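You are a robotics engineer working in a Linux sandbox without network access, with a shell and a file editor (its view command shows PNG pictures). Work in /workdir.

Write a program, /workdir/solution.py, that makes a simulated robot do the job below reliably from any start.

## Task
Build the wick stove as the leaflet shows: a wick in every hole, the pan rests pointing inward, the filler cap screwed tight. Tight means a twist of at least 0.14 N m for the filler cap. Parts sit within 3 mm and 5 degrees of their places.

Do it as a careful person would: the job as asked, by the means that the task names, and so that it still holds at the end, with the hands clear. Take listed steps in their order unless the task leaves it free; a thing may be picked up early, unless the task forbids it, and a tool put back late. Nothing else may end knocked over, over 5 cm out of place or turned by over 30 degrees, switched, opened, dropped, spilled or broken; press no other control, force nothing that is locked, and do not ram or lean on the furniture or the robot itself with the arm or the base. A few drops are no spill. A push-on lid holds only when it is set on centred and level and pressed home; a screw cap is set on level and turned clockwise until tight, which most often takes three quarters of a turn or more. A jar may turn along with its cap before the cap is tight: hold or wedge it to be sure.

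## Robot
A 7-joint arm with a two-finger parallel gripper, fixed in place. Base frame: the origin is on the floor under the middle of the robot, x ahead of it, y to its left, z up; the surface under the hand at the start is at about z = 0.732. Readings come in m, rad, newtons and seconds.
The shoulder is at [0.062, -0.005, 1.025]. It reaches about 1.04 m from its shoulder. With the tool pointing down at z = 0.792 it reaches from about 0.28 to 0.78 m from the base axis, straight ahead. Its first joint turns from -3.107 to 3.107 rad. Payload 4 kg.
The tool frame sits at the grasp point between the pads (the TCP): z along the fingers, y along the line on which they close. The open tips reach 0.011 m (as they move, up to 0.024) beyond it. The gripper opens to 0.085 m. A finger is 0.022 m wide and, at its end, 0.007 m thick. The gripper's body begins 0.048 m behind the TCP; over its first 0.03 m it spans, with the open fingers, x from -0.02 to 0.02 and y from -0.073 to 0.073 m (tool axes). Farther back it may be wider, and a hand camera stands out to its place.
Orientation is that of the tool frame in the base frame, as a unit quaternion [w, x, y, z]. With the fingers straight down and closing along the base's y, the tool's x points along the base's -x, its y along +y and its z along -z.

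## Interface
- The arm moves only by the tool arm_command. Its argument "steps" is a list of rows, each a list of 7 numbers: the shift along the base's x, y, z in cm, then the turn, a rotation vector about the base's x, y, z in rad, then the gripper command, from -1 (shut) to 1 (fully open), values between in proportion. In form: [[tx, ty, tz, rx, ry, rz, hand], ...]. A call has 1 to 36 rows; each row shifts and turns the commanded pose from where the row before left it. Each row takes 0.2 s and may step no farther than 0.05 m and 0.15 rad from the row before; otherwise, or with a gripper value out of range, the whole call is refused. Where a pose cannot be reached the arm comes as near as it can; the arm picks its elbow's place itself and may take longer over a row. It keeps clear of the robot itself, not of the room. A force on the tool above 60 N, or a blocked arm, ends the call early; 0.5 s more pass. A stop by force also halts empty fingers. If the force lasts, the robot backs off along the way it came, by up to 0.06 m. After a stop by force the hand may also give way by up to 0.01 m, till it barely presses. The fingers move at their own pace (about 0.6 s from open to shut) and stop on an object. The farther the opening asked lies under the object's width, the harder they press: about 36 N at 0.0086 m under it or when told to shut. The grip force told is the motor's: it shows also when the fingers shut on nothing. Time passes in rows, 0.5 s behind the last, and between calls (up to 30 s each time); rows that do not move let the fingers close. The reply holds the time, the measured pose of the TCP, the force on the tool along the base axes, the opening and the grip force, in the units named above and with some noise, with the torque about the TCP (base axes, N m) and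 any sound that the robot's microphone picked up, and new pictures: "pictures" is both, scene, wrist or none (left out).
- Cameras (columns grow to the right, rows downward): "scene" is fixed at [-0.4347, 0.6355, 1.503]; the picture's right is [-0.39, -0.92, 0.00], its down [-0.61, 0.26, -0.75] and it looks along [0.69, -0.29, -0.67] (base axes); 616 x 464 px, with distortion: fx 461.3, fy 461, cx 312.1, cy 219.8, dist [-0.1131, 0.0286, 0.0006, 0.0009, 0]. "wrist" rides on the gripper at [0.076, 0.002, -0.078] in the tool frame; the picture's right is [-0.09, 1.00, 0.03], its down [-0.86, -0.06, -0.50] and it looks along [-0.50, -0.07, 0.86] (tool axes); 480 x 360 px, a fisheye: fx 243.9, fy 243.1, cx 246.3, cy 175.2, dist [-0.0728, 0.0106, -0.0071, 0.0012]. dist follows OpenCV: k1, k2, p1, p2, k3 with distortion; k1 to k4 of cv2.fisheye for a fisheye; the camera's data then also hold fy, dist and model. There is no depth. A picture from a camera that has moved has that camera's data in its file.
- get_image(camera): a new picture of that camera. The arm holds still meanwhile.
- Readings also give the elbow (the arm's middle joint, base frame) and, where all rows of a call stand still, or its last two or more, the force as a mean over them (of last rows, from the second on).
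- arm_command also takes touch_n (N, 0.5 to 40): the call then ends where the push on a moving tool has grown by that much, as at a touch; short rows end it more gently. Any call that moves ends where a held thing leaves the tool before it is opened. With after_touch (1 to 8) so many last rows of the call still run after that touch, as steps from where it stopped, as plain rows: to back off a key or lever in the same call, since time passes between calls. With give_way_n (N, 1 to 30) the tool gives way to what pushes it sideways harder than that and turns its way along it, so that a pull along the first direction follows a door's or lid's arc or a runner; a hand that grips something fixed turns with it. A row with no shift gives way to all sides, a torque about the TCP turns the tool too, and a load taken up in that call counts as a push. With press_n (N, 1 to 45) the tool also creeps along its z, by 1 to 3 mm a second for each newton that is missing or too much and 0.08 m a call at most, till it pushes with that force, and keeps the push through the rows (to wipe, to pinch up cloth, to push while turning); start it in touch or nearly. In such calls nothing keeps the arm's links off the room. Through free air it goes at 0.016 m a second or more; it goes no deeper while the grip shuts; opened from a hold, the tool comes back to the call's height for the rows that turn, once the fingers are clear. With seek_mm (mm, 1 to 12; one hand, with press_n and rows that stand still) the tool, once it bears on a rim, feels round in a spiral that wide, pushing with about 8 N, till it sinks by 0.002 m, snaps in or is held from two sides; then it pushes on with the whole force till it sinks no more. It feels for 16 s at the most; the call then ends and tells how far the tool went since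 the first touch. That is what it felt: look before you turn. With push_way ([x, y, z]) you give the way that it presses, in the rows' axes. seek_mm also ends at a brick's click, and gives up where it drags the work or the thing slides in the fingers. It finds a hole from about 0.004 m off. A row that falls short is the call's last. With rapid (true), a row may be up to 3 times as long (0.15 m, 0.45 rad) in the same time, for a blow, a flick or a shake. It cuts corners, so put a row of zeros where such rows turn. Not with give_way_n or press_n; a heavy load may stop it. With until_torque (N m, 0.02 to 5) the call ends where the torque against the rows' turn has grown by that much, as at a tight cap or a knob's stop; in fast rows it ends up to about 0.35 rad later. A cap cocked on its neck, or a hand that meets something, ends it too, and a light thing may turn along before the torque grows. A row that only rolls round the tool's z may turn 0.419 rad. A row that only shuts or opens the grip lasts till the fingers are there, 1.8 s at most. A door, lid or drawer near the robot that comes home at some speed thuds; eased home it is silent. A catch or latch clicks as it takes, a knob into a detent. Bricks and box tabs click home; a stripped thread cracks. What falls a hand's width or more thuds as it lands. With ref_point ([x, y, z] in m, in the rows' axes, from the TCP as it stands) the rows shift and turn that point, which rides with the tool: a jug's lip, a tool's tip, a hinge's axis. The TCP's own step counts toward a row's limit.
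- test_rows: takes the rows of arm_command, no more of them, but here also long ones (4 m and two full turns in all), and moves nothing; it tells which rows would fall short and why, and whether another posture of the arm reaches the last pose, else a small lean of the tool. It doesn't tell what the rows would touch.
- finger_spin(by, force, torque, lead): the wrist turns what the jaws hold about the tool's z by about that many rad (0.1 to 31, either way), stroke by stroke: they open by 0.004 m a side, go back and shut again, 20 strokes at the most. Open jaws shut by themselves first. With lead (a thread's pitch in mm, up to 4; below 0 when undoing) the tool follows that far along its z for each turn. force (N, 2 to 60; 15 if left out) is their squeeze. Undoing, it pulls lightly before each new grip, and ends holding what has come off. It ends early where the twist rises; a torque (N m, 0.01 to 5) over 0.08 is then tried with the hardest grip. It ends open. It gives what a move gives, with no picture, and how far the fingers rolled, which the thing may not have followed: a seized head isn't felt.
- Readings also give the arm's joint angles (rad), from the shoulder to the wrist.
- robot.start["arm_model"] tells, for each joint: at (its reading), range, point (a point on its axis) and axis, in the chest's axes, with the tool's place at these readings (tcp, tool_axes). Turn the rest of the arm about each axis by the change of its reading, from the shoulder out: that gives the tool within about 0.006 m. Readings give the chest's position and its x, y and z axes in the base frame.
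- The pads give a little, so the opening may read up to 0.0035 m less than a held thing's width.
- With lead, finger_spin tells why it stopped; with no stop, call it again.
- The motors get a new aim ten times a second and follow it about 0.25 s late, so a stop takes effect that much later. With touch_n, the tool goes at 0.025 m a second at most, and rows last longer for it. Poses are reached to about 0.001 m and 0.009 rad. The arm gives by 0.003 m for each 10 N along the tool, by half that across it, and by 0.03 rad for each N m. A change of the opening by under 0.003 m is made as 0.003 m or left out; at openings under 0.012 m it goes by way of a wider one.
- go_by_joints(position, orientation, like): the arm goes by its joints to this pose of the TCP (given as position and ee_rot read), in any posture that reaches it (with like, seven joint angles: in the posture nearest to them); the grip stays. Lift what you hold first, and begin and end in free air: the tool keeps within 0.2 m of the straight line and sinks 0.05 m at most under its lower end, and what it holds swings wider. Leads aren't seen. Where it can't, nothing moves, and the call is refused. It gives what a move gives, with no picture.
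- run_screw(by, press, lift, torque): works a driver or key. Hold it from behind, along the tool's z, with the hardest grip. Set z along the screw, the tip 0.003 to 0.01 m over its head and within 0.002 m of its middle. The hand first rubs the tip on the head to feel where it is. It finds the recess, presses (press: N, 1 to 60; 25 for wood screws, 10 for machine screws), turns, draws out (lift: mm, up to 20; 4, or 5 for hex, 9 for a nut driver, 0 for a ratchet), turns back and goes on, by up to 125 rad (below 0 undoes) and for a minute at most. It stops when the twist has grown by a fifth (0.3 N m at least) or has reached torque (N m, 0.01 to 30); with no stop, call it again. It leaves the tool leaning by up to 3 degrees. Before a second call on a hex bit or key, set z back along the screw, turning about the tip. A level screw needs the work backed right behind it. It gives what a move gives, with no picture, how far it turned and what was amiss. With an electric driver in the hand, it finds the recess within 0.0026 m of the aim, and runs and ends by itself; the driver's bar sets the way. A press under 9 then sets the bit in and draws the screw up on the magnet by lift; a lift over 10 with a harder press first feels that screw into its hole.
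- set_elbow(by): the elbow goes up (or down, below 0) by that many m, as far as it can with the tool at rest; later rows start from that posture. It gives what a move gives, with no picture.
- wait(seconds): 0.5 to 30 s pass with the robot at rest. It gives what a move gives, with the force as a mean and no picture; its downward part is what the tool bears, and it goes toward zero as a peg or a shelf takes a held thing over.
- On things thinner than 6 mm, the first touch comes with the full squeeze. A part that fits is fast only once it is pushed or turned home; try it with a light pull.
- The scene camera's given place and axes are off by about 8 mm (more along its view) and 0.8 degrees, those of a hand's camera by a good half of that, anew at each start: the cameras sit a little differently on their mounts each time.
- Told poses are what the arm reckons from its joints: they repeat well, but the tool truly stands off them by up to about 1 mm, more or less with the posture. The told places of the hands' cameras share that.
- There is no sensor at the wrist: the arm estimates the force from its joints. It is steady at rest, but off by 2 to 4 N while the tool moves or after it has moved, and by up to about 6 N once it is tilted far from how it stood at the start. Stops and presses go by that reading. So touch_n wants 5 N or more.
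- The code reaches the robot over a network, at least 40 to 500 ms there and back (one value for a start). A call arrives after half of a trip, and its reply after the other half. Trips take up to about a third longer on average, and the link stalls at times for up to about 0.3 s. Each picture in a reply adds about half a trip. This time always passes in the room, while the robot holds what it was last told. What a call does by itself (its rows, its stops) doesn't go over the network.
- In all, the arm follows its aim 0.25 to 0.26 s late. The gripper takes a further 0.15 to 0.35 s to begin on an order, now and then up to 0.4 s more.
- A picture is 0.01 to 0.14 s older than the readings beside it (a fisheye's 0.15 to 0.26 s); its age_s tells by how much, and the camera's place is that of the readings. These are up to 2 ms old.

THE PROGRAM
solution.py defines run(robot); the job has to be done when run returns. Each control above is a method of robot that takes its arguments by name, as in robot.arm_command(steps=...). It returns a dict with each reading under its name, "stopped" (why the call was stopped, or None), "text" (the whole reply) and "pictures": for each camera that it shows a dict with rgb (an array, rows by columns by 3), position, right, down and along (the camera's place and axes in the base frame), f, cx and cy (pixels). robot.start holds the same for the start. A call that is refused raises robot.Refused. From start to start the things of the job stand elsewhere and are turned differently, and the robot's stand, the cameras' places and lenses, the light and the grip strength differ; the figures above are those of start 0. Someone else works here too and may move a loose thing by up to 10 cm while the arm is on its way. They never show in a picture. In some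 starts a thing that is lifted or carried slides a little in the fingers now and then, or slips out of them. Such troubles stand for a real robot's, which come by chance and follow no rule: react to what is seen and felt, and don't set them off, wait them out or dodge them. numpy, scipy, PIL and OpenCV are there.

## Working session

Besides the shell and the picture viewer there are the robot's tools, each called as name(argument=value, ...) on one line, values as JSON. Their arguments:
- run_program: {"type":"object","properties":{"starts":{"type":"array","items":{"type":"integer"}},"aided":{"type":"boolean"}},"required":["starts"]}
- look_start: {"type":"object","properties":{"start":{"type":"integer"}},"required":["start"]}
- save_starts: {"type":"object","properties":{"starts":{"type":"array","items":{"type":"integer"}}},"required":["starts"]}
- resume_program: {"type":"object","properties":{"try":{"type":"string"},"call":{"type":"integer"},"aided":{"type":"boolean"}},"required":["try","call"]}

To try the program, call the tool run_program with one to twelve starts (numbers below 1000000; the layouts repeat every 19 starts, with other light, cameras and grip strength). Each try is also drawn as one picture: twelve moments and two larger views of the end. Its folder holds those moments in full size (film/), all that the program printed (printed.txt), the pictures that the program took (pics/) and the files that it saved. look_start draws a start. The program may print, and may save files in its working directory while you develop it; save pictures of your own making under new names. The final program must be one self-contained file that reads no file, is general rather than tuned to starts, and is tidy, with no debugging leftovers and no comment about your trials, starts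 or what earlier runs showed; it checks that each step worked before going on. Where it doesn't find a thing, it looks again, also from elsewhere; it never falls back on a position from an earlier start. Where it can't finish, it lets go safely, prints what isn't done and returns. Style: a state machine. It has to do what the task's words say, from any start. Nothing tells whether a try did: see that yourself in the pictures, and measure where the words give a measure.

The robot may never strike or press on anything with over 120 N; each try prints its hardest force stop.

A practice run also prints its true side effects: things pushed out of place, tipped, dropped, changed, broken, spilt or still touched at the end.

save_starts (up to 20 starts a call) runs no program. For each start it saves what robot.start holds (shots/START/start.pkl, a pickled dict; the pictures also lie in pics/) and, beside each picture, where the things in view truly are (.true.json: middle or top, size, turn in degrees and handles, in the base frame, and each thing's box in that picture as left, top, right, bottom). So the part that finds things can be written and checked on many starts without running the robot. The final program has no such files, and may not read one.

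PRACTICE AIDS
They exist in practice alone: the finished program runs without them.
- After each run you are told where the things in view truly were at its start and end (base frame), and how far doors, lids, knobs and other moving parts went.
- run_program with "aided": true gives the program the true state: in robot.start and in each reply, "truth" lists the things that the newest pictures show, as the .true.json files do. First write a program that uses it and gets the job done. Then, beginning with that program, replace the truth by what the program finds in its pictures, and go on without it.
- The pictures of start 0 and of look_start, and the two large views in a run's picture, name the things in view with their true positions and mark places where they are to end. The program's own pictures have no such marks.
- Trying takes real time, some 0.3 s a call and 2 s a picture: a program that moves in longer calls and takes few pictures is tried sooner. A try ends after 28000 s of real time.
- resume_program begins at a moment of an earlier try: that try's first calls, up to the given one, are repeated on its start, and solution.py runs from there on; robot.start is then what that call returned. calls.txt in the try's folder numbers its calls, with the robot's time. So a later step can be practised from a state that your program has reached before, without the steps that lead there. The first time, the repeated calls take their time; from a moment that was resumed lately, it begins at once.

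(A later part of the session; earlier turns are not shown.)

```bash
cd /workdir; cat src/d_find.py src/e_arm.py
```

```text
# ---------------------------------------------------------------- finding things

# The least rating at which a thing counts as found, the plainest things first
LEAST_RATING = {SHIELD: 0.35, WIDE: 0.35, NARROW: 0.35, REST: 0.45, SPREADER: 0.41, BOTTLE: 0.30, CAP: 0.32, WICK: 0.24}
# The same for a part that went missing, when it is seen from close by
SURE_RATING = {SHIELD: 0.35, WIDE: 0.35, NARROW: 0.35, REST: 0.57, SPREADER: 0.41, CAP: 0.38, WICK: 0.27}


def slim(image, width):
    """The image without its patches that are wider than so many pixels."""
    return cv2.morphologyEx(image, cv2.MORPH_TOPHAT, np.ones((width, width), np.uint8))


def dark_strip(rgb):
    return np.clip(slim(-np.log(rgb.max(-1) + 0.04), 31) / 0.3 - 0.4, 0, 1) * darkness(rgb)


def lone_strip(rgb):
    strip = dark_strip(rgb) * np.clip(6 - 4 * (rgb[..., 0] + 0.05) / (rgb[..., 2] + 0.05), 0, 1)
    return np.clip(2 * blur(strip, 1.0), 0, 1) * np.clip(2.3 - 3 * blur(strip, 10), 0, 1)


def brass_spot(rgb):
    return np.clip(slim(np.log((rgb[..., 0] + 0.03) / (rgb[..., 2] + 0.03)), 17) / 0.25, 0, 1) * brassiness(rgb)


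def whiteness(rgb):
    white = np.clip((rgb.min(-1) - 0.35) / 0.25, 0, 1) * np.clip((rgb.min(-1) / (rgb.max(-1) + 0.02) - 0.72) / 0.2, 0, 1)
    return np.clip(0.7 * white + 0.6 * slim(white, 13), 0, 1)


# What gives a part away in any attitude: pairs of a test on the picture and spots inside the part that should pass it
MARKS = {WICK: [(brass_spot, UP * np.linspace(0.032, 0.047, 4)[:, None]),
                (whiteness, UP * np.array([0.003, 0.009, 0.016, 0.023, 0.055])[:, None])],
         CAP: [(brassiness, circle(0.012, 0.008))],
         REST: [(lone_strip, np.vstack([UP * np.linspace(0.004, 0.027, 3)[:, None], REST_SPOTS]))]}


class Vote(Match):
    """Rates poses of a part, far from the first guess too, by how well its marks lie on those in the pictures."""

    def __init__(self, kind, pose, shots, floor):
        self.kind, self.pose, self.shots, self.floor = kind, pose, shots, floor

    def rate(self, move):
        total = np.ones((len(self.shots), 1))
        for test, spots in MARKS[self.kind]:
            points = move(self.pose.apply(spots))
            above = points[..., 2] > self.floor
            total = total * [(sample(shot.map(test), shot.project(points)) * above).mean(-1) for shot in self.shots]
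        return total.sum(0) / (len(total) + 0.3)


class Fall(Match):
    """A match for a part that has fallen: it should neither float above nor sink into the bench and its things."""

    def __init__(self, kind, pose, shots, bench):
        super().__init__(kind, pose, shots, bench.things())
        points = kind.points[kind.points[:, 2] > self.bottom]
        self.bench, self.points = bench, pose.apply(points[::1 + len(points) // 80])

    def rate(self, move):
        room = self.bench.room(move(self.points)).min(-1)
        return super().rate(move) - 15 * np.clip(np.abs(room) - 0.0005, 0, 0.02) - 50 * np.clip(-room - 0.002, 0, 0.01)


def tint_of(kind, pose, shots):
    """A factor on a thing's rating, from 0.6 to 1: how well its colours agree with its kind."""
    def agreement(test, spots):
        values = [test(rgb / shot.grey_level)[seen] for shot in shots for rgb, seen in [shot.colours(pose.apply(spots))]]
        return np.concatenate(values + [[0.5]]).mean()
    return 0.6 + 0.4 * min((agreement(*tint) for tint in kind.tints), default=1.0)


def peaks(score, count, apart):
    """The indices of the highest values that lie at least so many cells apart."""
    score, found = score.astype(np.float32), []
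    for _ in range(count):
        found.append(np.unravel_index(score.argmax(), score.shape))
        cv2.circle(score, (int(found[-1][1]), int(found[-1][0])), int(apart), -9.0, -1)
    return found


def best_of(rated, count=None):
    return sorted(rated, key=lambda pair: -pair[0])[:count]


def lying_poses(kind, yaws, tilt=np.pi / 2):
    """The ways in which a part may lie over the origin, with its lower end pointing toward each of the yaws."""
    rolls = (0, np.pi / 2, -np.pi / 2) if kind is REST else (0,)
    axes = [turn(UP * yaw) @ turn([0, -tilt, 0]) @ turn(UP * roll) for roll in rolls for yaw in yaws]
    return [Pose(-UP * (kind.points @ R[2]).min() - R[:, 2] * kind.height / 2, R) for R in axes]


def squared(thing):
    """The same thing, described in the plainest way: a tube with its top up, a round part with its y axis level."""
    axis = thing.pose.R[:, 2] * (-1 if thing.kind in TUBES and thing.pose.tilt > np.pi / 2 else 1)
    R = thing.pose.R if thing.kind is REST else turn(UP * bearing(axis)) @ turn([0, np.arccos(np.clip(axis[2], -1, 1)), 0])
    return Thing(thing.kind, Pose(thing.middle - axis * thing.kind.height / 2, R))


def nearest_shots(shots, point, count):
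    near = [shot for shot in shots if level_distance(shot.camera.p, point) < 0.38 and shot.shows(point)]
    return sorted(near, key=lambda shot: level_distance(shot.tool.p, point))[:count]


def scan(kind, poses, shots, centre, half, count):
    """Slides each of the poses over the level through centre, tile by tile, and keeps the best fits."""
    step = 0.002 if len(poses) == 1 else 0.003
    shifts, guesses = level_grid(np.zeros(3), 0.04, step), []
    for tile in level_grid(centre, half, 0.08).reshape(-1, 3):
        near = nearest_shots(shots, tile, 3 if len(poses) == 1 else 2)
        for pose in poses if near else []:
            match = Match(kind, pose.shifted(tile), near, most=40)
            scores = match.rate(mover(shifts)).reshape(shifts.shape[:2]) * match.trust
            guesses += [(scores[i], match.pose.shifted(shifts[i])) for i in peaks(scores, 1 + 6 // len(poses), 0.01 / step)]
    return [pose for _, pose in best_of(guesses, count)]


def rest_guesses(shots, centre, half, count):
    """Poses at which a pan rest may stand: a thin, dark post with a dark arm at its top."""
    def votes(points):
        total = seen = 0
        for shot in shots:
            uv = shot.project(points)
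            weight = sample(shot.clear, uv) * (level_distance(points, shot.camera.p) < 0.35)
            misses = ((1 - sample(shot.map(dark_strip), uv)) * weight).mean(-1)
            total, seen = total + weight.mean(-1) - 2 * misses, seen + weight.mean(-1)
        return total / (seen + 1)

    step = 0.003
    grid = level_grid(centre, half, step)
    posts = votes(grid[..., None, :] + UP * np.linspace(0.04, 0.135, 5)[:, None])
    leaning = np.array([turn(UP * yaw) @ turn([0, 1.5 * DEG, 0]) for yaw in np.arange(0, 360, 5) * DEG])
    guesses = []
    for index in peaks(posts, count, 0.02 / step):
        feet = level_grid(grid[index], 0.008, 0.002).reshape(-1, 1, 1, 3)
        score = votes(feet + REST_SPOTS @ leaning.transpose(0, 2, 1))
        guesses += [Pose(feet[score[:, j].argmax(), 0, 0], leaning[j]) for _, j in peaks(score.max(0)[None], 3, 4)]
    return guesses


def marked_places(kind, shots, bench, count):
    """Places, close above the bench or the things on it, where two pictures agree on a part's first mark."""
    step, test, rated, places = 0.004, MARKS[kind][0][0], [], []
    for height in np.arange(0.002, 0.21, step):
        points = level_grid(bench.tank.pose.p + UP * height, 0.6, step).reshape(-1, 3)
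        votes = np.sort([sample(shot.map(test), shot.project(points)) * (level_distance(points, shot.camera.p) < 0.42)
                         for shot in shots], 0)
        points, votes = points[votes[-2] > 0.3], [0.1, 0.1, 0.4, 0.4] @ votes[-4:, votes[-2] > 0.3]
        room = bench.room(points)
        rated.append(np.c_[room - votes, points][(room > 0) & (room < 0.6 * kind.size + 0.005)])
    rated = np.vstack(rated)
    points = rated[np.argsort(rated[:, 0]), 1:]
    while len(points) and len(places) < count:
        places.append(points[0])
        points = points[np.linalg.norm(points - points[0], axis=1) > 0.007 + 0.15 * kind.size]
    return places


def marked_guesses(kind, shots, bench):
    """Poses, in any attitude and at any height, at which a part's marks lie on those in the pictures."""
    spots = np.vstack([spots for _, spots in MARKS[kind]])
    anchor = UP * MARKS[kind][0][1][:, 2].mean()
    spins, votes = Rotation.random(8000 if kind is REST else 1000, 0).as_matrix(), []
    swung = (spots - anchor) @ spins.transpose(0, 2, 1)
    for place in marked_places(kind, shots, bench, 500):
        near = [shot for shot in nearest_shots(shots, place, 5) if in_sight(place[None], shot.camera.p, bench.things())[0]]
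        if not near:
            continue
        scores = Vote(kind, Pose(place - anchor), near, bench.level - 0.005).rate(mover(0, spins, place))
        for _ in range(4):
            i = scores.argmax()
            votes.append((scores[i], Vote(kind, Pose(place - spins[i] @ anchor, spins[i]), near, bench.level)))
            scores[np.linalg.norm(swung - swung[i], axis=-1).max(1) < 0.02] = 0
    fits = [vote.best(freedom(0.003, 0.004, 0.1, 0.1), vote.pose.apply(anchor), rounds=6) for _, vote in best_of(votes, 400)]
    guesses = []
    for pose, _ in sorted(fits, key=lambda fit: -fit[1]):
        if all(np.abs(pose.apply(spots) - other.apply(spots)).max() > 0.15 * kind.size for other in guesses):
            guesses.append(pose)
    return guesses[:60]


def refine(kind, guesses, shots, matcher, stages):
    """Fits each guess to the edges in the pictures: (rating, thing), the best first, each thing once."""
    found = []
    for pose in guesses:
        for free in stages:
            middle = Thing(kind, pose).middle
            near = nearest_shots(shots, middle, 5)
            match = matcher(pose, near)
            pose, score = match.best(free, middle, rounds=4 + len(free), count=16 * len(free) + 32)
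        found.append((score * match.trust * tint_of(kind, pose, near), Thing(kind, pose)))
    kept = []
    for rating, thing in best_of(found):
        if all(level_distance(thing.middle, other.middle) > min(2 * kind.radius, 0.03) for _, other in kept):
            kept.append((rating, thing))
    return kept


def find(kind, shots, centre, half, count, others=()):
    """Things of this kind that stand on the level through centre and within half of it."""
    if kind is REST:
        guesses, free = rest_guesses(shots, centre + UP * kind.foot, half, 24), freedom(0.0015, 0, 0.01, 0.05)
    else:
        guesses, free = scan(kind, [Pose(UP * kind.foot)], shots, centre, half, 20 + 5 * count), freedom(0.0015)
    return refine(kind, guesses, shots, lambda pose, near: Match(kind, pose, near, others), [free])


def fit_fallen(kind, guesses, shots, bench):
    stages = [freedom(0.002, 0.003, 0.08, 0.06), freedom(0.001, 0.0015, 0.03, 0.02)]
    return refine(kind, guesses, shots, lambda pose, near: Fall(kind, pose, near, bench), stages)


def fallen_guesses(kind, shots, bench):
    """Poses at which a part may lie, lean or sit on the bench or on what stands there."""
    if kind in MARKS:
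        return marked_guesses(kind, shots, bench)
    guesses = scan(kind, [Pose(UP * z) for z in np.arange(0.05, 0.17, 0.008)], shots, bench.tank.pose.p, 0.08, 30)
    for rack in bench.racks.values():
        guesses += scan(kind, [Pose(UP * rack.kind.height)], shots, rack.pose.p, 0.08, 8)
    if kind in TUBES:
        guesses += scan(kind, lying_poses(kind, np.arange(0, 180, 9) * DEG), shots, bench.tank.pose.p, 0.6, 40)
    else:
        overturned = lying_poses(kind, [0], np.pi) + lying_poses(kind, np.arange(0, 360, 20) * DEG, 150 * DEG)
        guesses += [guess @ kind.flip for guess in guesses] + scan(kind, overturned, shots, bench.tank.pose.p, 0.6, 40)
    return guesses
# ---------------------------------------------------------------- the arm

class Arm:
    """Moves the tool between poses and keeps the newest readings."""

    def __init__(self, robot):
        self.robot = robot
        self.shoulder = np.array(robot.start["chest position"]) + robot.start["arm_model"]["point"][1]
        self.mount, self.white = np.zeros(6), np.ones(3)
        self.pivot = np.zeros(3)     # in the tool frame: what stays on its way when the tool has to lean
        self.opening = FULL_GAP
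        self.take(robot.start)

    def take(self, reply):
        self.reply, self.pose, self.gap = reply, tool_pose(reply), reply["finger_gap"]
        return reply

    def azimuth(self, point):
        return bearing(np.asarray(point) - self.shoulder)

    def stretch(self, pose):
        return np.linalg.norm(pose.p - WRIST * pose.R[:, 2] - self.shoulder)

    def twist(self, pose):
        """The last joint's angle, near enough: 0 with the camera on the far side, +-pi at its ends."""
        return wrap(yaw_of(pose.R) - self.azimuth(pose.p - WRIST * pose.R[:, 2]) - np.pi)

    def allowed(self, point, yaw):
        """The yaw nearest to this one that keeps the last joint off its ends, with the tool above point."""
        far = self.azimuth(point) + np.pi
        return far + np.clip(wrap(yaw - far), -150 * DEG, 150 * DEG)

    def within_reach(self, pose, pivot=None):
        """The pose, leaned outward about a pivot as far as it takes to reach it."""
        pivot = pose.apply(self.pivot) if pivot is None else pivot
        axis = heading(self.azimuth(pivot) - np.pi / 2)
        for lean in np.arange(0, 60, 0.5) * DEG:
            R = turn(axis * lean)
            leaned = Pose(pivot + R @ (pose.p - pivot), R @ pose.R)
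            if self.stretch(leaned) <= REACH:
                return leaned
        raise Trouble("a pose is out of reach")

    def send(self, rows, **options):
        hand = float(np.clip(2 * self.opening / FULL_GAP - 1, -1, 1))
        steps = [[float(v) for v in row] + [hand] for row in rows]
        options.setdefault("pictures", "none")
        return self.take(self.robot.arm_command(steps=steps, **options))

    def rest(self, rows, **options):
        return self.send(np.zeros((rows, 6)), **options)

    def grip(self, opening):
        self.opening = opening
        return self.rest(4)

    def raise_elbow(self):
        """Brings back an elbow that has wandered off to the side."""
        if abs(self.reply["joint angles"][2]) > 0.7:
            self.take(self.robot.set_elbow(by=0.2))

    def rows_through(self, poses):
        return [np.r_[(b.p - a.p) * 100, turn_vector(b.R @ a.R.T)] for a, b in zip([self.pose] + poses, poses)]

    def line(self, goal, step=0.02, **options):
        """One call along the straight line to goal. Tells why it stopped early, if it did."""
        shift, spin = goal.p - self.pose.p, turn_vector(goal.R @ self.pose.R.T)
        count = int(np.clip(np.ceil(max(np.linalg.norm(shift) / step, np.linalg.norm(spin) / 0.1)), 1, 36))
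        return self.send([np.r_[shift * 100, spin] / count] * count, **options)["stopped"]

    def settle(self, goal, within=0.0005):
        """Small moves until the tool stands at goal."""
        for _ in range(4):
            if (np.linalg.norm((goal.p - self.pose.p) * [1, 1, 0.5]) < within
                    and np.linalg.norm(turn_vector(goal.R @ self.pose.R.T)) < 0.006):
                break
            if self.line(goal):
                raise Trouble("the arm was stopped: " + self.reply["stopped"])

    def sweep(self, start, twist, goal):
        """Poses on the way round the shoulder, with the wrist turning the way that its range allows."""
        def describe(pose, twist):
            azimuth, yaw = self.azimuth(pose.p), yaw_of(pose.R)
            relative = twist + wrap(yaw - azimuth - np.pi - twist)
            lean = turn_vector(turn(-UP * azimuth) @ pose.R @ pointing_down(yaw).T @ turn(UP * azimuth))
            return np.r_[azimuth, level_distance(pose.p, self.shoulder), pose.p[2], relative, lean]
        a, b = describe(start, twist), describe(goal, self.twist(goal))
        span = max(np.linalg.norm((b - a)[:3] * [max(a[1], b[1]), 1, 1]) / 0.01,
                   (abs((b - a)[0] + (b - a)[3]) + np.linalg.norm((b - a)[4:])) / 0.03)
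        poses = []
        for t in np.linspace(0, 1, int(span) + 2)[1:]:
            azimuth, radius, z, relative, *lean = a + (b - a) * t
            R = turn(UP * azimuth) @ turn(lean) @ pointing_down(relative + np.pi)
            poses.append(self.within_reach(Pose(at_height(self.shoulder + radius * heading(azimuth), z), R)))
        return poses

    def route(self, goal, height):
        """Closely spaced poses: up to height, round to above goal, and down to it."""
        twist = self.twist(self.pose)
        twist += 2 * np.pi * round((self.reply["joint angles"][6] - twist) / (2 * np.pi))
        top = max(height, min(self.pose.p[2], goal.p[2]))
        first, second = self.pose.raised_to(max(top, self.pose.p[2])), goal.raised_to(max(top, goal.p[2]))
        up = [self.within_reach(self.pose.raised_to(z)) for z in np.arange(self.pose.p[2], first.p[2], 0.01)[1:]]
        down = [self.within_reach(goal.raised_to(z)) for z in np.arange(goal.p[2], second.p[2], 0.01)[::-1]]
        return up, self.sweep(first, twist, second), down

    def follow(self, route):
        poses, last = [], self.pose
        for leg in route:
            for pose, following in zip(leg, leg[1:] + [None]):
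                if (following is None or np.linalg.norm(following.p - last.p) > 0.042
                        or np.linalg.norm(turn_vector(following.R @ last.R.T)) > 0.135):
                    poses.append(pose)
                    last = pose
        while poses:
            if not self.pose.near(poses[0], 0.049, 0.147):
                self.line(poses[0])
            stopped = self.send(self.rows_through(poses[:36]))["stopped"]
            if stopped:
                raise Trouble("the arm was stopped: " + stopped)
            poses = poses[36:]
        if not self.pose.near(last, 0.006, 0.04):
            self.line(last)
            if not self.pose.near(last, 0.01, 0.06):
                raise Trouble("the arm fell short")

    def view(self, target, aim, yaw, pitch=0.0, roll=0.0):
        """The tool's pose that has target at aim, a point in the tool frame."""
        R = pointing_down(yaw, pitch, roll)
        return self.within_reach(Pose(target - R @ aim, R), target)

    def shoot(self):
        """A picture by the hand's camera, once the hand is at rest."""
        reply = self.rest(1, pictures="wrist")
        return Shot(reply["pictures"]["wrist"], self.pose, self.gap, self.white).correct(self.mount)
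```

```bash
cd /workdir; cat src/f_plan.py
```

```text
# ---------------------------------------------------------------- the steps, and how to hold their parts

@dataclass(eq=False)
class Step:
    """A part and its seat in the tank's frame. A step that is not final only sets the part down for a new grip."""
    name: str
    kind: Kind
    seat: Pose
    entry: float         # how far above its seat the part meets the tank
    hover: float         # how far above its seat it is lined up
    final: bool = True

    @property
    def on_tank(self):
        return np.hypot(*self.seat.p[:2]) < BODY[0]


def leaflet():
    return [Step("filler cap", CAP, upright(FITTING_RING * heading(0.0) + UP * 0.0614), 0.0046, 0.020),
            *(Step(f"wick {i + 1}", WICK, upright(place), 0.028, 0.040) for i, place in enumerate(circle(HOLE_RING, 0.042))),
            Step("wide sleeve", WIDE, upright(UP * 0.060), 0.010, 0.052),
            Step("narrow sleeve", NARROW, upright(UP * 0.070), 0.010, 0.087),
            Step("flame spreader", SPREADER, upright(UP * 0.152), 0.008, 0.022),
            Step("wind shield", SHIELD, upright(UP * 0.052), 0.010, 0.075),
            *(Step(f"pan rest {i + 1}", REST, upright(FITTING_RING * heading(angle) + UP * 0.051, angle + np.pi), 0.027, 0.040)
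              for i, angle in enumerate(SOCKET_ANGLES))]


@cache
def hand_points(gap):
    """Points all over the hand, in the tool frame."""
    points = []
    for limits in hand_boxes(gap).reshape(-1, 3, 2):
        spacing = 0.007 if limits[2, 1] > -0.02 else 0.013
        grid = np.stack(np.meshgrid(*(np.linspace(a, b, int((b - a) / spacing) + 2) for a, b in limits)), -1)
        points.append(grid[((grid == limits[:, 0]) | (grid == limits[:, 1])).any(-1)])
    return np.vstack(points)


def clearances(points, things):
    """How near each thing comes to the points; what is far away counts as 0.05."""
    gaps, squares = np.full(len(things), 0.05), (points ** 2).sum(1)
    for i, thing in enumerate(things):
        middle = thing.middle
        near = points[squares - points @ (2 * middle) < (thing.kind.size + 0.025) ** 2 - middle @ middle]
        if len(near):
            gaps[i] = min(thing.distance(near).min(), 0.05)
    return gaps


@dataclass(eq=False)
class Grip:
    """The fingers on a part, in the part's frame."""
    pose: Pose           # of the tool
    contact: np.ndarray  # a point on the line between the pads
    away: np.ndarray     # the shift that takes the open fingers clear of the part
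    cost: float
    width: float         # the opening with the part between the pads
    opening: float       # on the way in
    release: float       # on the way out


def holds(kind, gaps, low, inset, places=((0, 0),), yaws=(0,), cost=0.0):
    """Grips from a part's top, at many slants.

    low is the height of the fingertips' lowest corner. The middle of the contact lies inset from their end, over a place.
    """
    for pitch, yaw, place in product(np.arange(-48, 49, 4) * DEG, yaws, places):
        R = pointing_down(yaw * DEG, pitch)
        contact = np.array([*place, low + 0.011 * abs(np.sin(pitch)) + inset * np.cos(pitch)])
        pose = Pose(contact - (tip_reach(gaps[0]) - inset) * R[:, 2], R)
        yield Grip(pose, contact, UP * (kind.height - low + 0.006), cost + 2.5 * abs(pitch) + 0.8 * pitch ** 2, *gaps)


def pinches(kind, width, across, heights, depths, cost=0.0):
    """Grips from all sides that close along across, on the part's axis; the fingertips reach a depth beyond it."""
    first = np.array([np.roll(across, -1), across, np.cross(np.roll(across, -1), across)]).T
    angles = [0] if across[2] else np.add.outer([0, 90, 180, 270], [0, 13, 26, 37, 45, 53, 64, 77]).ravel() * DEG
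    for angle, height, depth, corner in product(angles, heights, depths, (0, -1, 1)):
        inset = depth / np.hypot(1, corner)
        R = first @ turn([0, angle, 0])
        pose = Pose(UP * height - R @ [corner * (0.011 - inset), 0, tip_reach(width) - inset], R)
        if kind.distance(pose.apply(hand_points(width + 0.008))).min() > 0.001:
            total = cost + 0.002 / depth + 0.3 * abs(corner) + 30 * abs(height - heights[0])
            yield Grip(pose, UP * height, -R[:, 2] * (0.025 + depth + width / 2), total, width, width + 0.009, width + 0.007)


@cache
def grips(kind, fallen=False):
    """All the ways to take a part, the plainest first."""
    plain = {CAP: [holds(kind, (0.030, 0.048, 0.040), 0.004, 0.006)],
             WICK: [holds(kind, (0.012, 0.028, 0.018), 0.0405, 0.006)],
             WIDE: [holds(kind, (0.0035, 0.018, 0.014), 0.063, 0.010, ((0, -0.0468), (0, 0.0468)))],
             NARROW: [holds(kind, (0.056, 0.072, 0.064), 0.071, 0.009)],
             SPREADER: [holds(kind, (0.014, 0.032, 0.026), 0.013, 0.006)],
             SHIELD: [holds(kind, (0.003, 0.018, 0.012), 0.077, 0.009, ((0, -0.066), (0, 0.066)))],
             REST: [holds(kind, (0.005, 0.022, 0.018), 0.107, 0.018, ((0.006, 0),), (0, 180)),
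                    holds(kind, (0.058, 0.074, 0.068), 0.119, 0.014, ((0.0215, 0),), (90, -90), cost=2.0)]}
    others = {CAP: [pinches(kind, 0.030, (0, 1, 0), (0.010,), (0.008,))],
              WICK: [pinches(kind, 0.012, (0, 1, 0), (0.040, 0.046, 0.033), (0.009, 0.0043)),
                     pinches(kind, 0.008, (0, 1, 0), (0.014,), (0.004,), cost=3.0),
                     *(pinches(kind, 0.058, (0, 0, way), (0.029,), (0.004,), cost=3.0) for way in (1, -1))],
              NARROW: [pinches(kind, 0.055, (0, 1, 0), (0.045, 0.075, 0.02), (0.014,))],
              SPREADER: [pinches(kind, 0.060, (0, 1, 0), (0.0095,), (0.009,))],
              REST: [*(pinches(kind, 0.015, (way, 0, 0), (0.088, 0.11, 0.06), (0.008, 0.0017)) for way in (1, -1)),
                     *(pinches(kind, 0.005, (0, way, 0), (0.095, 0.125, 0.06), (0.014, 0.006)) for way in (1, -1))]}
    return sorted(chain(*plain[kind], *others.get(kind, []) * fallen), key=lambda grip: grip.cost)


@cache
def turns(kind):
    """The turns that leave a part as it is: about its axis and, for a tube, end for end."""
    spins = [upright(np.zeros(3), yaw) for yaw in ([0] if kind is REST else np.arange(0, 360, 15) * DEG)]
    return spins + [kind.flip @ spin for spin in spins if kind in TUBES]


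# ---------------------------------------------------------------- the bench

class Bench:
    """What is known of the things on the bench."""

    def __init__(self, tank):
        self.tank = Thing(TANK, tank)
        self.loose = []      # parts that wait, and what stands about
        self.fitted = []     # the steps that are done
        self.racks = {}      # for a kind of part, the block that it waits in
        self.homes = []      # the parts as they stood when they were taken
        self.misses = []     # the tool's poses at which the part in hand was not got

    @property
    def level(self):
        return self.tank.pose.p[2]

    def seated(self, step):
        return Thing(step.kind, self.tank.pose @ step.seat)

    def things(self, without=None):
        loose = [thing for thing in self.loose if thing is not without]
        return [self.tank, *map(self.seated, self.fitted), *self.racks.values(), *loose]

    def waiting(self, kind):
        return [thing for thing in self.loose if thing.kind is kind]

    @contextmanager
    def assuming(self, thing):
        """Counts thing among those on the bench for a while, so that the hand keeps clear of it."""
        self.loose.append(thing)
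        try:
            yield
        finally:
            self.loose.remove(thing)

    def room(self, points):
        """How far each point is from the bench and from the things near it."""
        room = points[..., 2] - self.level
        for thing in self.things():
            near = ((points - thing.middle) ** 2).sum(-1) < (thing.kind.size + 0.03) ** 2
            if near.any():
                room[near] = np.minimum(room[near], thing.distance(points[near]))
        return room

    def is_stray(self, thing):
        """Whether thing does anything but stand on the bench or in its rack."""
        return thing.pose.tilt > 6 * DEG or abs(thing.pose.p[2] - self.level - thing.kind.foot) > 0.003

    def is_known(self, thing):
        return any(other.kind is thing.kind and np.linalg.norm(thing.middle - other.middle) < 0.4 * thing.kind.size
                   for other in self.things())

    def is_free(self, thing, without=None):
        """Whether thing can stand where it seems to, with the things that are known."""
        for other in self.things(without):
            same = other.kind is thing.kind
            apart = min(2 * thing.kind.radius, 0.03) if same else 0.7 * max(thing.kind.radius, other.kind.radius)
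            if other not in self.racks.values() and level_distance(thing.middle, other.middle) < apart:
                return False
        return self.room(thing.middle[None])[0] > -0.002 and level_distance(thing.middle, self.tank.pose.p) > BODY[0]

    def place_rack(self, kind, complete):
        """Puts the block under the parts of this kind, which stand in rows along it, unless it is known better."""
        feet = np.array([thing.pose.p for thing in self.waiting(kind)])
        if len(feet) and (complete or kind not in self.racks or self.racks[kind].distance(feet).max() > 0):
            along = np.linalg.svd(feet - feet.mean(0))[2][0]
            self.racks[kind] = Thing(RACKS[kind], upright(at_height(feet.mean(0), self.level), bearing(along)))

    def laid_flat(self, thing):
        """The thing set exactly flat on the bench, if it nearly is so."""
        R = thing.pose.R
        side = np.abs(R[2]).argmax()
        slant = np.cross(R[:, side] * np.sign(R[2, side]), UP)
        R = turn(slant) @ R
        pose = Pose(thing.middle - R[:, 2] * thing.kind.height / 2, R)
        gap = pose.apply(thing.kind.points)[:, 2].min() - self.level
        flat = np.linalg.norm(slant) * thing.kind.size < 0.003 and abs(gap) < 0.0025
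        return Thing(thing.kind, pose.shifted(-UP * gap)) if flat else thing


class Area:
    """The smallest convex piece of the bench that holds the given points."""

    def __init__(self, points):
        self.sides = ConvexHull(np.vstack(points)[:, :2]).equations

    def depth(self, points):
        return -(points[..., :2] @ self.sides[:, :2].T + self.sides[:, 2]).max(-1)


class Planner:
    """Weighs the ways to take one part and to set it down, with the bench as it is now.

    With slack the limits are a little wider, so that a plan still holds when the part is in the fingers.
    """

    def __init__(self, arm, bench, part, slack=False):
        self.arm, self.bench, self.part, self.slack = arm, bench, part, slack
        self.things = bench.things(without=part)
        own = [thing.middle + circle(thing.kind.radius, 0)
               for thing in bench.things() + bench.homes + [part] if thing.kind is not BOTTLE]
        self.area, self.lane = Area(own), Area(own + [arm.shoulder + circle(0.2, 0)])
        self.seated, self.best_stance, self.plan = cache(bench.seated), cache(self.best_stance), cache(self.plan)

    def strain(self, tool, rise):
        """How awkward it is for the arm to stand at tool and to rise from there; infinite where it cannot."""
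        arm, lean = self.arm, np.pi - tool.tilt
        if lean > (56 + 3 * self.slack) * DEG:
            return np.inf
        near, far = sorted([arm.stretch(tool), arm.stretch(tool.shifted(UP * rise))])
        twist = abs(arm.twist(tool))
        if max(far - REACH, FOLD + 0.06 * lean - near) > 0.006 * self.slack or twist > (162 + 6 * self.slack) * DEG:
            return np.inf
        outside = max(-self.lane.depth(tool.apply([0, 0, -0.22])), 0)
        misses = sum(tool.near(miss, 0.015, 25 * DEG) for miss in self.bench.misses)
        return 60 * max(far - REACH + 0.015, 0) + 0.1 * twist + 0.6 * lean ** 2 + 60 * outside + 2 * misses

    def crowding(self, tool, gap):
        """How little room the hand has at tool; infinite where it has none."""
        points, least = tool.apply(hand_points(gap)), 0.001 - 0.002 * self.slack
        if points[:, 2].min() < self.bench.level + least - 0.0005:
            return np.inf
        gaps = clearances(points, self.things)
        tight = np.clip(1 - gaps / 0.025, 0, None) ** 2
        return 2 * tight.max() + 0.3 * tight.sum() if gaps.min() >= least else np.inf

    def best_stance(self, thing, grip, gap, rise):
        """The cost of the best way to stand at thing with the tool's pose grip, and the turn of thing that it takes."""
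        best, spins = (np.inf, None), turns(thing.kind)
        strains = [self.strain(thing.pose @ spin @ grip, rise) for spin in spins]
        for i in np.argsort(strains):
            if strains[i] < best[0] and (cost := strains[i] + self.crowding(thing.pose @ spins[i] @ grip, gap)) < best[0]:
                best = (cost, spins[i])
        return best

    def plan(self, part, step):
        """The grip that suits both the part's place and its seat: its cost, the grip, and the turn for taking it."""
        best = (np.inf, None, None)
        for grip in grips(part.kind, not (part.pose.stands and step.seat.stands)):
            taking = (part, grip.pose, grip.opening, LIFT)
            setting = (self.seated(step), grip.pose, grip.width + 0.005, step.hover + 0.012)
            cost = grip.cost
            for stance in (taking, setting) if part is self.part else (setting, taking):
                if cost < best[0]:
                    cost += self.best_stance(*stance)[0]
            if cost < best[0]:
                best = (cost, grip, self.best_stance(*taking)[1])
        return best

    def detour(self, part, step, places, place):
        """The cost of fitting part by way of place and, if need be, of another of the places, where it stands."""
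        first, there = self.plan(part, place)[0], self.seated(place)
        rest = self.plan(there, step)[0] if first < np.inf else 0
        if rest == np.inf and not place.seat.stands:
            rest = min((self.detour(there, step, [], other) for other in places if other.seat.stands), default=rest)
        return first + 1.5 + 4 * level_distance(part.middle, there.middle) + rest

    def free_spots(self):
        """Places among the work's own things with room to lay the part down, near it and at an easy reach."""
        grid, size = level_grid(self.bench.tank.pose.p, 0.5, 0.02), self.part.kind.size
        room = np.min([level_distance(grid, thing.middle) - thing.kind.radius for thing in self.things], 0)
        room = np.minimum(room, self.area.depth(grid) + 0.02) - size
        score = np.minimum(room, 0.05) - 0.2 * np.abs(level_distance(grid, self.arm.shoulder) - 0.54)
        score -= 0.1 * level_distance(grid, self.part.middle) + (room < 0)
        return [grid[index] for index in peaks(score, 3, 5) if room[index] > 0]

    def places_aside(self, steps):
        """Steps that set the part down for a new grip: on an open seat, where such a part stood, or on its side."""
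        step, kind, bench = steps[0], self.part.kind, self.bench
        poses = [home.pose @ upright(np.zeros(3), yaw) for home in bench.homes for yaw in (0, np.pi)[:1 + (kind is REST)]
                 if home.kind is kind and bench.is_free(home, self.part)]
        for spot in [] if self.part.pose.stands else self.free_spots():
            yaws = self.arm.azimuth(spot) + np.array([0, 45, -45, 90, -90]) * DEG
            tilt = (75 if kind is SPREADER else 90) * DEG      # from there the spreader tips onto its foot
            poses += [pose.shifted(spot) for pose in lying_poses(kind, yaws, tilt)]
        places = [replace(other, name=step.name, final=False) for other in steps[1:] if other.kind is kind]
        for pose in poses:
            entry = kind.sunk * pose.stands
            places.append(replace(step, seat=bench.tank.pose.inverse() @ pose, entry=entry, hover=entry + 0.013, final=False))
        return places

    def nudge(self):
        """A stroke of the shut fingers that pushes the part into the open: the tool's poses at its start and end."""
        random, part, fingers = np.random.default_rng(0), self.part, hand_points(0.0)
        body, best = part.pose.apply(part.kind.points), (np.inf, None)
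        for way in circle(1, 0, 24):
            rooms = [clearances(body + way * length, self.things).min() for length in np.arange(0, 0.071, 0.01)]
            there = part.middle + way * 0.07
            if min(rooms) < min(rooms[0], 0) - 0.002 or self.area.depth(there) < min(self.area.depth(part.middle), 0.01):
                continue
            outcome = 30 * abs(level_distance(there, self.arm.shoulder) - 0.54) - 200 * rooms[-1]
            for _ in range(200):
                spot = part.pose.apply(UP * part.kind.height * random.uniform(0.15, 0.85))
                tool = Pose(np.zeros(3), pointing_down(*random.uniform(-1, 1, 3) * [np.pi, 0.6, 0.35]))
                tips = tool.apply(fingers)
                tips = tips[tips[:, 2] < tips[:, 2].min() + 0.003]
                low = max(spot[2] - 0.002, self.bench.level + 0.0015)
                tool = tool.shifted(at_height(spot - tips.mean(0), low - tips[:, 2].min()))
                while clearances(tool.apply(fingers), [part])[0] < 0.004:
                    tool = tool.shifted(-0.003 * way)
                cost = outcome + 100 * abs(np.cross(spot - part.middle, way)[2]) + 2 * self.strain(tool, LIFT)
                for length in (0, 0.08, 0.04, 0.02, 0.06):
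                    if cost < best[0]:
                        cost += 0.4 * self.crowding(tool.shifted(way * length), 0.0)
                if cost + self.strain(tool.shifted(way * 0.08), LIFT) < best[0]:
                    best = (cost, (tool, tool.shifted(way * 0.08)))
        return best[1]
```

```bash
cd /workdir; sed -n 1,330p src/g_job.py
```

```text
# ---------------------------------------------------------------- the job

class State(Enum):
    CALIBRATE = auto()
    SURVEY = auto()
    SEARCH = auto()
    EXAMINE = auto()
    CHOOSE = auto()
    NUDGE = auto()
    LOCATE = auto()
    PICK = auto()
    CARRY = auto()
    SEAT = auto()
    RELEASE = auto()
    INSPECT = auto()
    TIGHTEN = auto()
    RECOVER = auto()
    FINISH = auto()
    DONE = auto()


class Job:
    """The state machine: each state is a method that returns the next state."""

    PATIENCE = 16            # setbacks with one part before the job is given up

    def __init__(self, robot):
        self.robot, self.arm = robot, Arm(robot)
        self.bench = None
        self.steps = leaflet()
        self.outset = []     # the pictures of the first survey
        self.overview = []   # those of the last survey
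        self.suspects = []   # where a part that is missing may be
        self.part = None     # the thing to be fitted next
        self.stroke = None   # how it is pushed, if it cannot be taken where it is
        self.grip = None     # how it is taken
        self.spin = None     # its turn where it is taken, later its turn on the seat
        self.held = None     # its pose in the tool frame, while it is held
        self.looks = 0       # how often its seat is still to be looked at, should it go missing
        self.setbacks = 0    # since the last part was fitted
        self.tight = False

    def run(self):
        state = State.CALIBRATE
        while state is not State.DONE:
            try:
                state = getattr(self, state.name.lower())()
            except (Trouble, self.robot.Refused) as trouble:
                print(f"{self.step.name if self.steps else 'stove'}, {state.name.lower()}: {trouble}")
                self.setbacks += 1
                if state is State.FINISH:
                    state = State.DONE
                else:
                    state = State.RECOVER if self.setbacks < self.PATIENCE + 3 else State.FINISH
        left = [step.name for step in self.steps if step.final]
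        print("Not done: " + ", ".join(left) if left else "The stove is built.")

    @property
    def step(self):
        return self.steps[0]

    @property
    def seat_pose(self):
        return self.bench.tank.pose @ self.step.seat

    # ------------------------------------------------------------ moving and looking

    def go(self, goal):
        """Takes the tool to goal, as low as the things on the way allow."""
        arm = self.arm
        points = hand_points(round(arm.gap, 3))[::2]
        arm.pivot = np.zeros(3)
        if self.held:
            points = np.vstack([points, self.held.apply(self.step.kind.points)])
            arm.pivot = self.held.p
        things = self.bench.things() if self.bench else []
        far = level_distance(goal.p, arm.pose.p) > 0.12 or goal.R[:, 2] @ arm.pose.R[:, 2] < 0.85
        if far and not self.held:
            arm.raise_elbow()
        floor = (self.bench.level if self.bench else BENCH_GUESS) + (0.12 if far else 0.02)
        for height in min(goal.p[2], arm.pose.p[2]) + np.arange(0, 0.4, 0.02):
            route = arm.route(goal, height)
            swept = (pose.apply(points) for pose in route[1][::-2])
            if all(p[:, 2].min() > floor and clearances(p, things).min(initial=1) > 0.02 for p in swept):
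                break
        arm.follow(route)

    def look(self, target, distance, yaw, pitch=0.0):
        """A picture of target from so far beyond the TCP, or farther where the hand has no room there."""
        arm, points = self.arm, hand_points(round(self.arm.opening, 3))
        for more in np.arange(0, 0.2, 0.02):
            pose = arm.view(target, np.array([0.015, 0, distance + more]), arm.allowed(target, yaw), pitch)
            if clearances(pose.apply(points), self.bench.things()).min() > 0.015 and arm.stretch(pose) > FOLD:
                break
        self.go(pose)
        return arm.shoot()

    def overlook(self, azimuth, radius, level):
        """A picture of the bench from high above a place, given by its direction and distance from the shoulder."""
        place = at_height(self.arm.shoulder + radius * heading(azimuth), level + 0.30)
        self.go(self.arm.within_reach(Pose(place, pointing_down(azimuth + np.pi / 2, -8 * DEG)), place))
        return self.arm.shoot()

    def measure_tank(self, shots, others=()):
        """Brings the tank's pose up to date. Tells whether the pictures show it near where it was."""
        tank = self.bench.tank
        match = Match(TANK, tank.pose, shots, self.bench.things()[1:] + list(others))
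        if match.weight < 20:
            return False
        pose, score = match.best(freedom(0.0015, yaw=0.01), caution=1 / match.weight)
        note("tank", pose, score, match.weight)
        if score > 0.4:
            tank.pose = pose
        return score > 0.4

    def find_tank(self):
        """Makes sure of the tank from above, and finds it anew if it has been moved."""
        tank, was = self.bench.tank, self.bench.tank.pose
        for side in (90, -90, 180):
            shot = self.look(was.p + UP * 0.05, 0.26 + 0.1 * bool(self.held), self.arm.azimuth(was.p) + side * DEG)
            if self.measure_tank([shot]):
                if level_distance(tank.pose.p, was.p) < 0.003:
                    tank.pose = was
                return
            for _, rim in find(TANK_RIM, [shot], was.p, 0.1, 1)[:1]:
                tank.pose = face_neck([shot], rim.pose, 1 * DEG)
                if self.measure_tank([shot]):
                    return
            tank.pose = was
        raise Trouble("the tank is not to be seen")

    # ------------------------------------------------------------ getting to know the bench

    def glimpse_tank(self):
        """Roughly where the tank's top is: by the fixed camera, or else by the hand's."""
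        around = at_height(self.arm.shoulder, BENCH_GUESS + BODY[1])
        spot = spot_tank(Shot(self.robot.get_image(camera="scene")["pictures"]["scene"]), around, 0.9)
        if spot is not None and self.setbacks % 3 < 2:
            return spot
        for azimuth in self.arm.azimuth(self.robot.start["position"]) + np.array([0, 25, 50, -25]) * DEG:
            spot = spot_tank(self.overlook(azimuth, 0.55, BENCH_GUESS + 0.02), around + 0.55 * heading(azimuth), 0.25)
            if spot is not None:
                return spot
        raise Trouble("the tank is not to be seen")

    def calibrate(self):
        """Finds the tank, and by its holes the bench's height and the error of the camera's mount."""
        arm, spot = self.arm, self.glimpse_tank()
        azimuth, tank, mount, shots, sightings, miss = arm.azimuth(spot), None, np.zeros(6), [], [], 1.0
        way = -DEG if self.setbacks % 2 == 0 else DEG
        for side, aim, pitch, roll in [(30, (0.03, 0, 0.22), 0, 0), (60, (0.01, 0, 0.13), 0, 0),
                                       (110, (0.04, 0, 0.14), -25, 0), (150, (0.03, 0.06, 0.13), 0, 0),
                                       (195, (0.03, 0, 0.15), 20, 0), (240, (0.03, -0.06, 0.13), 0, 0),
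                                       (280, (0.03, 0, 0.15), 0, -22), (320, (0.06, 0, 0.13), 0, 0)]:
            self.go(arm.view(spot + UP * 0.02, np.array(aim), azimuth + side * way, pitch * DEG, roll * DEG))
            shot = arm.shoot().correct(mount)
            shots.append(shot)
            if tank is None:
                spot = spot_tank(shot, spot, 0.13)
                tank = spot is not None and match_holes(shot, upright(spot - UP * BODY[1]), 0.02)
            here = tank and match_holes(shot, tank, 0.015)
            if not here:
                raise Trouble("the tank's holes are not to be seen")
            seen = hole_sightings(shot, here)
            if seen:
                sightings.append((shot, seen))
            if len(sightings) > 1:
                mount, tank, miss = fit_mount(sightings, tank, mount)
        if len(sightings) < 5 or miss > 0.4:
            raise Trouble("the views of the tank do not agree")
        tank = face_neck([shot.correct(mount) for shot in shots], tank, 45 * DEG)
        grey = np.median(np.vstack([shot.colours(tank.apply(circle(0.055, SEAT[1], 36)))[0] for shot in shots]), 0)
        arm.mount, arm.white, self.bench = mount, grey / grey.mean(), Bench(tank)
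        note("cal", tank, miss)
        self.setbacks = 0
        return State.SURVEY

    def survey(self):
        """Goes over the whole bench, from new places after a setback, and lists what stands on it."""
        bench = self.bench
        wanted = Counter(step.kind for step in self.steps)
        self.arm.grip(FULL_GAP)
        if self.overview:
            self.find_tank()
            wanted = Counter(thing.kind for thing in bench.loose if not bench.is_stray(thing))
        wanted[BOTTLE] = 4
        middle = self.arm.azimuth(bench.tank.pose.p) + (0, 7, -7)[self.setbacks % 3] * DEG
        radii = (0.40, 0.60) if self.setbacks % 4 < 2 else (0.33, 0.66)
        shots = [self.overlook(middle + side * DEG, radii[0], bench.level) for side in (40, 20, 0, -20, -40)]
        shots += [self.overlook(middle + side * DEG, radii[1], bench.level) for side in range(-45, 46, 15)]
        self.outset, self.overview, bench.loose = self.outset or shots, shots, []
        for kind, least in LEAST_RATING.items():
            found = find(kind, shots, bench.tank.pose.p, 0.6, wanted[kind] + 3, bench.things()) if wanted[kind] else []
            for rating, thing in found:
                if len(bench.waiting(kind)) < wanted[kind] and rating > least and bench.is_free(thing):
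                    note("survey " + kind.name, thing.pose, rating, kind=kind)
                    bench.loose.append(thing)
            if kind in RACKS:
                bench.place_rack(kind, complete=len(bench.waiting(kind)) == sum(step.kind is kind for step in leaflet()))
        return State.SEARCH

    def promise(self, rating, thing):
        """How likely thing is to be the missing part: less so where it lay in the same way before the work began."""
        bench = self.bench
        if bench.is_known(thing) or not 0.25 < level_distance(thing.middle, self.arm.shoulder) < 0.95:
            return 0.0
        if bench.homes and bench.is_stray(thing):
            before = refine(thing.kind, [thing.pose], self.outset, partial(Match, thing.kind), [freedom(0.001, 0.001, 0.02)])
            rating -= max(before[0][0] - 0.6 * rating, 0)
        return rating / LEAST_RATING[thing.kind]

    def search(self):
        """Where a part is missing, lists the places at which the survey's pictures may show it."""
        bench, kind = self.bench, self.step.kind
        guesses = [bench.seated(step).pose for step in self.steps if step.kind is kind]
        if len(bench.waiting(kind)) >= len(guesses):
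            return State.CHOOSE
        guesses += [thing.pose for _, thing in find(kind, self.overview, bench.tank.pose.p, 0.6, len(guesses))[:15]]
        found = fit_fallen(kind, guesses + fallen_guesses(kind, self.overview, bench), self.overview, bench)
        found = best_of([(self.promise(rating, thing), thing) for rating, thing in found[:40]], 4 + self.setbacks // 2)
        note("search", found[0][1].pose if found else bench.tank.pose, *(rating for rating, _ in found[:5]), kind=kind)
        self.suspects = [thing for promise, thing in found if promise > 0.5]
        return State.EXAMINE

    def examine(self):
        """Looks from four sides at the next place where the part may be."""
        arm, bench, kind = self.arm, self.bench, self.step.kind
        if not self.suspects:
            return State.CHOOSE
        suspect, arm.opening = self.suspects.pop(0), FULL_GAP
        with bench.assuming(suspect):
            shots = [self.look(suspect.middle, 0.10 + 0.7 * kind.size, arm.azimuth(suspect.middle) + side * DEG, -8 * DEG)
                     for side in (45, 135, 225, 315)]
        guesses = [pose @ Pose(UP * slide) for pose in (suspect.pose, suspect.pose @ kind.flip) for slide in (0, -0.005, 0.005)]
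        rating, thing = fit_fallen(kind, guesses, shots, bench)[0]
        note("examine", thing.pose, rating, thing.middle[2] * 1000 - bench.level * 1000, kind=kind)
        if rating > SURE_RATING[kind] and not bench.is_known(thing):
            bench.loose.append(bench.laid_flat(squared(thing)))
            self.suspects = []
        return State.EXAMINE

    # ------------------------------------------------------------ taking a part

    def planner(self, part=None):
        return Planner(self.arm, self.bench, part or self.part, slack=bool(self.held))

    def put_aside(self, places, cost, limit=np.inf):
        """Puts in a step that sets the part down for a new grip, if one costs less than limit."""
        costs = [cost(place) for place in places]
        if min(costs, default=np.inf) < limit:
            self.steps.insert(0, places[np.argmin(costs)])
            note("stage", self.seat_pose, min(costs), *self.step.seat.p, self.step.seat.tilt / DEG)

    def choose(self):
        """Picks out the part for the next step: a stray one first, and of the pan rests the one that is hardest to fit."""
        if not self.steps or self.setbacks >= self.PATIENCE:
            return State.FINISH
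        bench, kind = self.bench, self.step.kind
        parts = sorted(bench.waiting(kind), key=lambda part: level_distance(part.pose.p, self.arm.shoulder))
        if not parts:
            raise Trouble("no such part is to be seen")
        if kind is REST or any(map(bench.is_stray, parts)):
            costs = np.array([[min(planner.plan(planner.part, step)[0], 99) for step in self.steps if step.kind is kind]
                              for planner in map(self.planner, parts)])
            first, seat = max(zip(*linear_sum_assignment(costs)), key=lambda pair: (bench.is_stray(parts[pair[0]]), costs[pair]))
            self.steps.insert(0, self.steps.pop(seat))
            parts.insert(0, parts.pop(first))
        for planner in map(self.planner, parts):
            self.part, direct = planner.part, planner.plan(planner.part, self.step)[0]
            places = planner.places_aside(self.steps) if direct == np.inf or not self.part.pose.stands else []
            self.put_aside(places, partial(planner.detour, self.part, self.step, []), direct)
            if direct == np.inf and self.step.final:
                self.put_aside(places, partial(planner.detour, self.part, self.step, places))
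            if direct < np.inf or not self.step.final:
                return State.LOCATE
            stuck = not (self.part.pose.stands and kind.sunk) and all(planner.plan(self.part, place)[0] == np.inf for place in places)
            self.stroke = stuck and planner.nudge()
            if self.stroke:
                return State.NUDGE
        raise Trouble("the hand cannot get at the part")

    def nudge(self):
        """Pushes a part that the fingers cannot get round into the open."""
        arm, (start, end) = self.arm, self.stroke
        note("nudge", start, *(end.p - start.p), 180 - start.tilt / DEG)
        self.bench.misses.append(start)
        arm.grip(0.0)
        self.go(arm.within_reach(start.shifted(UP * 0.05), start.p))
        if arm.line(start, step=0.005, touch_n=8) and not arm.pose.near(start, 0.003, 0.03):
            raise Trouble("the fingers met something on the way down")
        arm.settle(start, 0.0007)
        arm.line(end, step=0.005, touch_n=8)
        arm.line(arm.pose.shifted(0.1 * (start.p - end.p)))
        arm.line(arm.pose.shifted(UP * LIFT), step=0.008)
        self.bench.loose.remove(self.part)
        self.setbacks += 1
        return State.SURVEY

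    def locate(self):
        """Looks at the part from close by, last from right above the grip."""
        arm, bench, part = self.arm, self.bench, self.part
        _, self.grip, self.spin = self.planner().plan(part, self.step)
        tool, shots = part.pose @ self.spin @ self.grip.pose, []
        note("plan", tool, _, 180 - self.grip.pose.tilt / DEG, 180 - tool.tilt / DEG, self.grip.width * 1000)
        arm.opening = max(self.grip.opening, 0.05)
        free = freedom(0.002, yaw=0.0 if part.pose.stands else 0.02)
        if part.kind is REST and part.pose.stands:
            shots.append(self.look(part.pose.apply([0.01, 0, 0.10]), 0.13, yaw_of(tool.R) + 60 * DEG))
            free = freedom(0.002, 0.0005, 0.015, 0.03)
        self.go(arm.within_reach(tool.shifted(UP * 0.055), tool.p))
        shots.append(arm.shoot())
        pose, score = Match(part.kind, part.pose, shots, bench.things(without=part)).best(free, rounds=12)
        note("locate", pose, score, tint_of(part.kind, pose, shots), kind=part.kind)
        if score * tint_of(part.kind, pose, shots) < (0.2 if bench.is_stray(part) else 0.27):
            bench.loose.remove(part)
            raise Trouble("the part is not where it was")
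        part.pose = pose
        return State.PICK

    def pick(self):
        arm, bench, part, grip = self.arm, self.bench, self.part, self.grip
        stance = part.pose @ self.spin @ grip.pose
        before = stance.shifted((part.pose @ self.spin).R @ grip.away)
        bench.misses.append(stance)
        arm.opening = grip.opening
        arm.line(before)
        arm.settle(before, 0.001)
        if arm.line(stance, step=0.005, touch_n=8) and not arm.pose.near(stance, 0.002, 0.03):
            arm.line(before, step=0.008)
            raise Trouble("the fingers met something on the way in")
```

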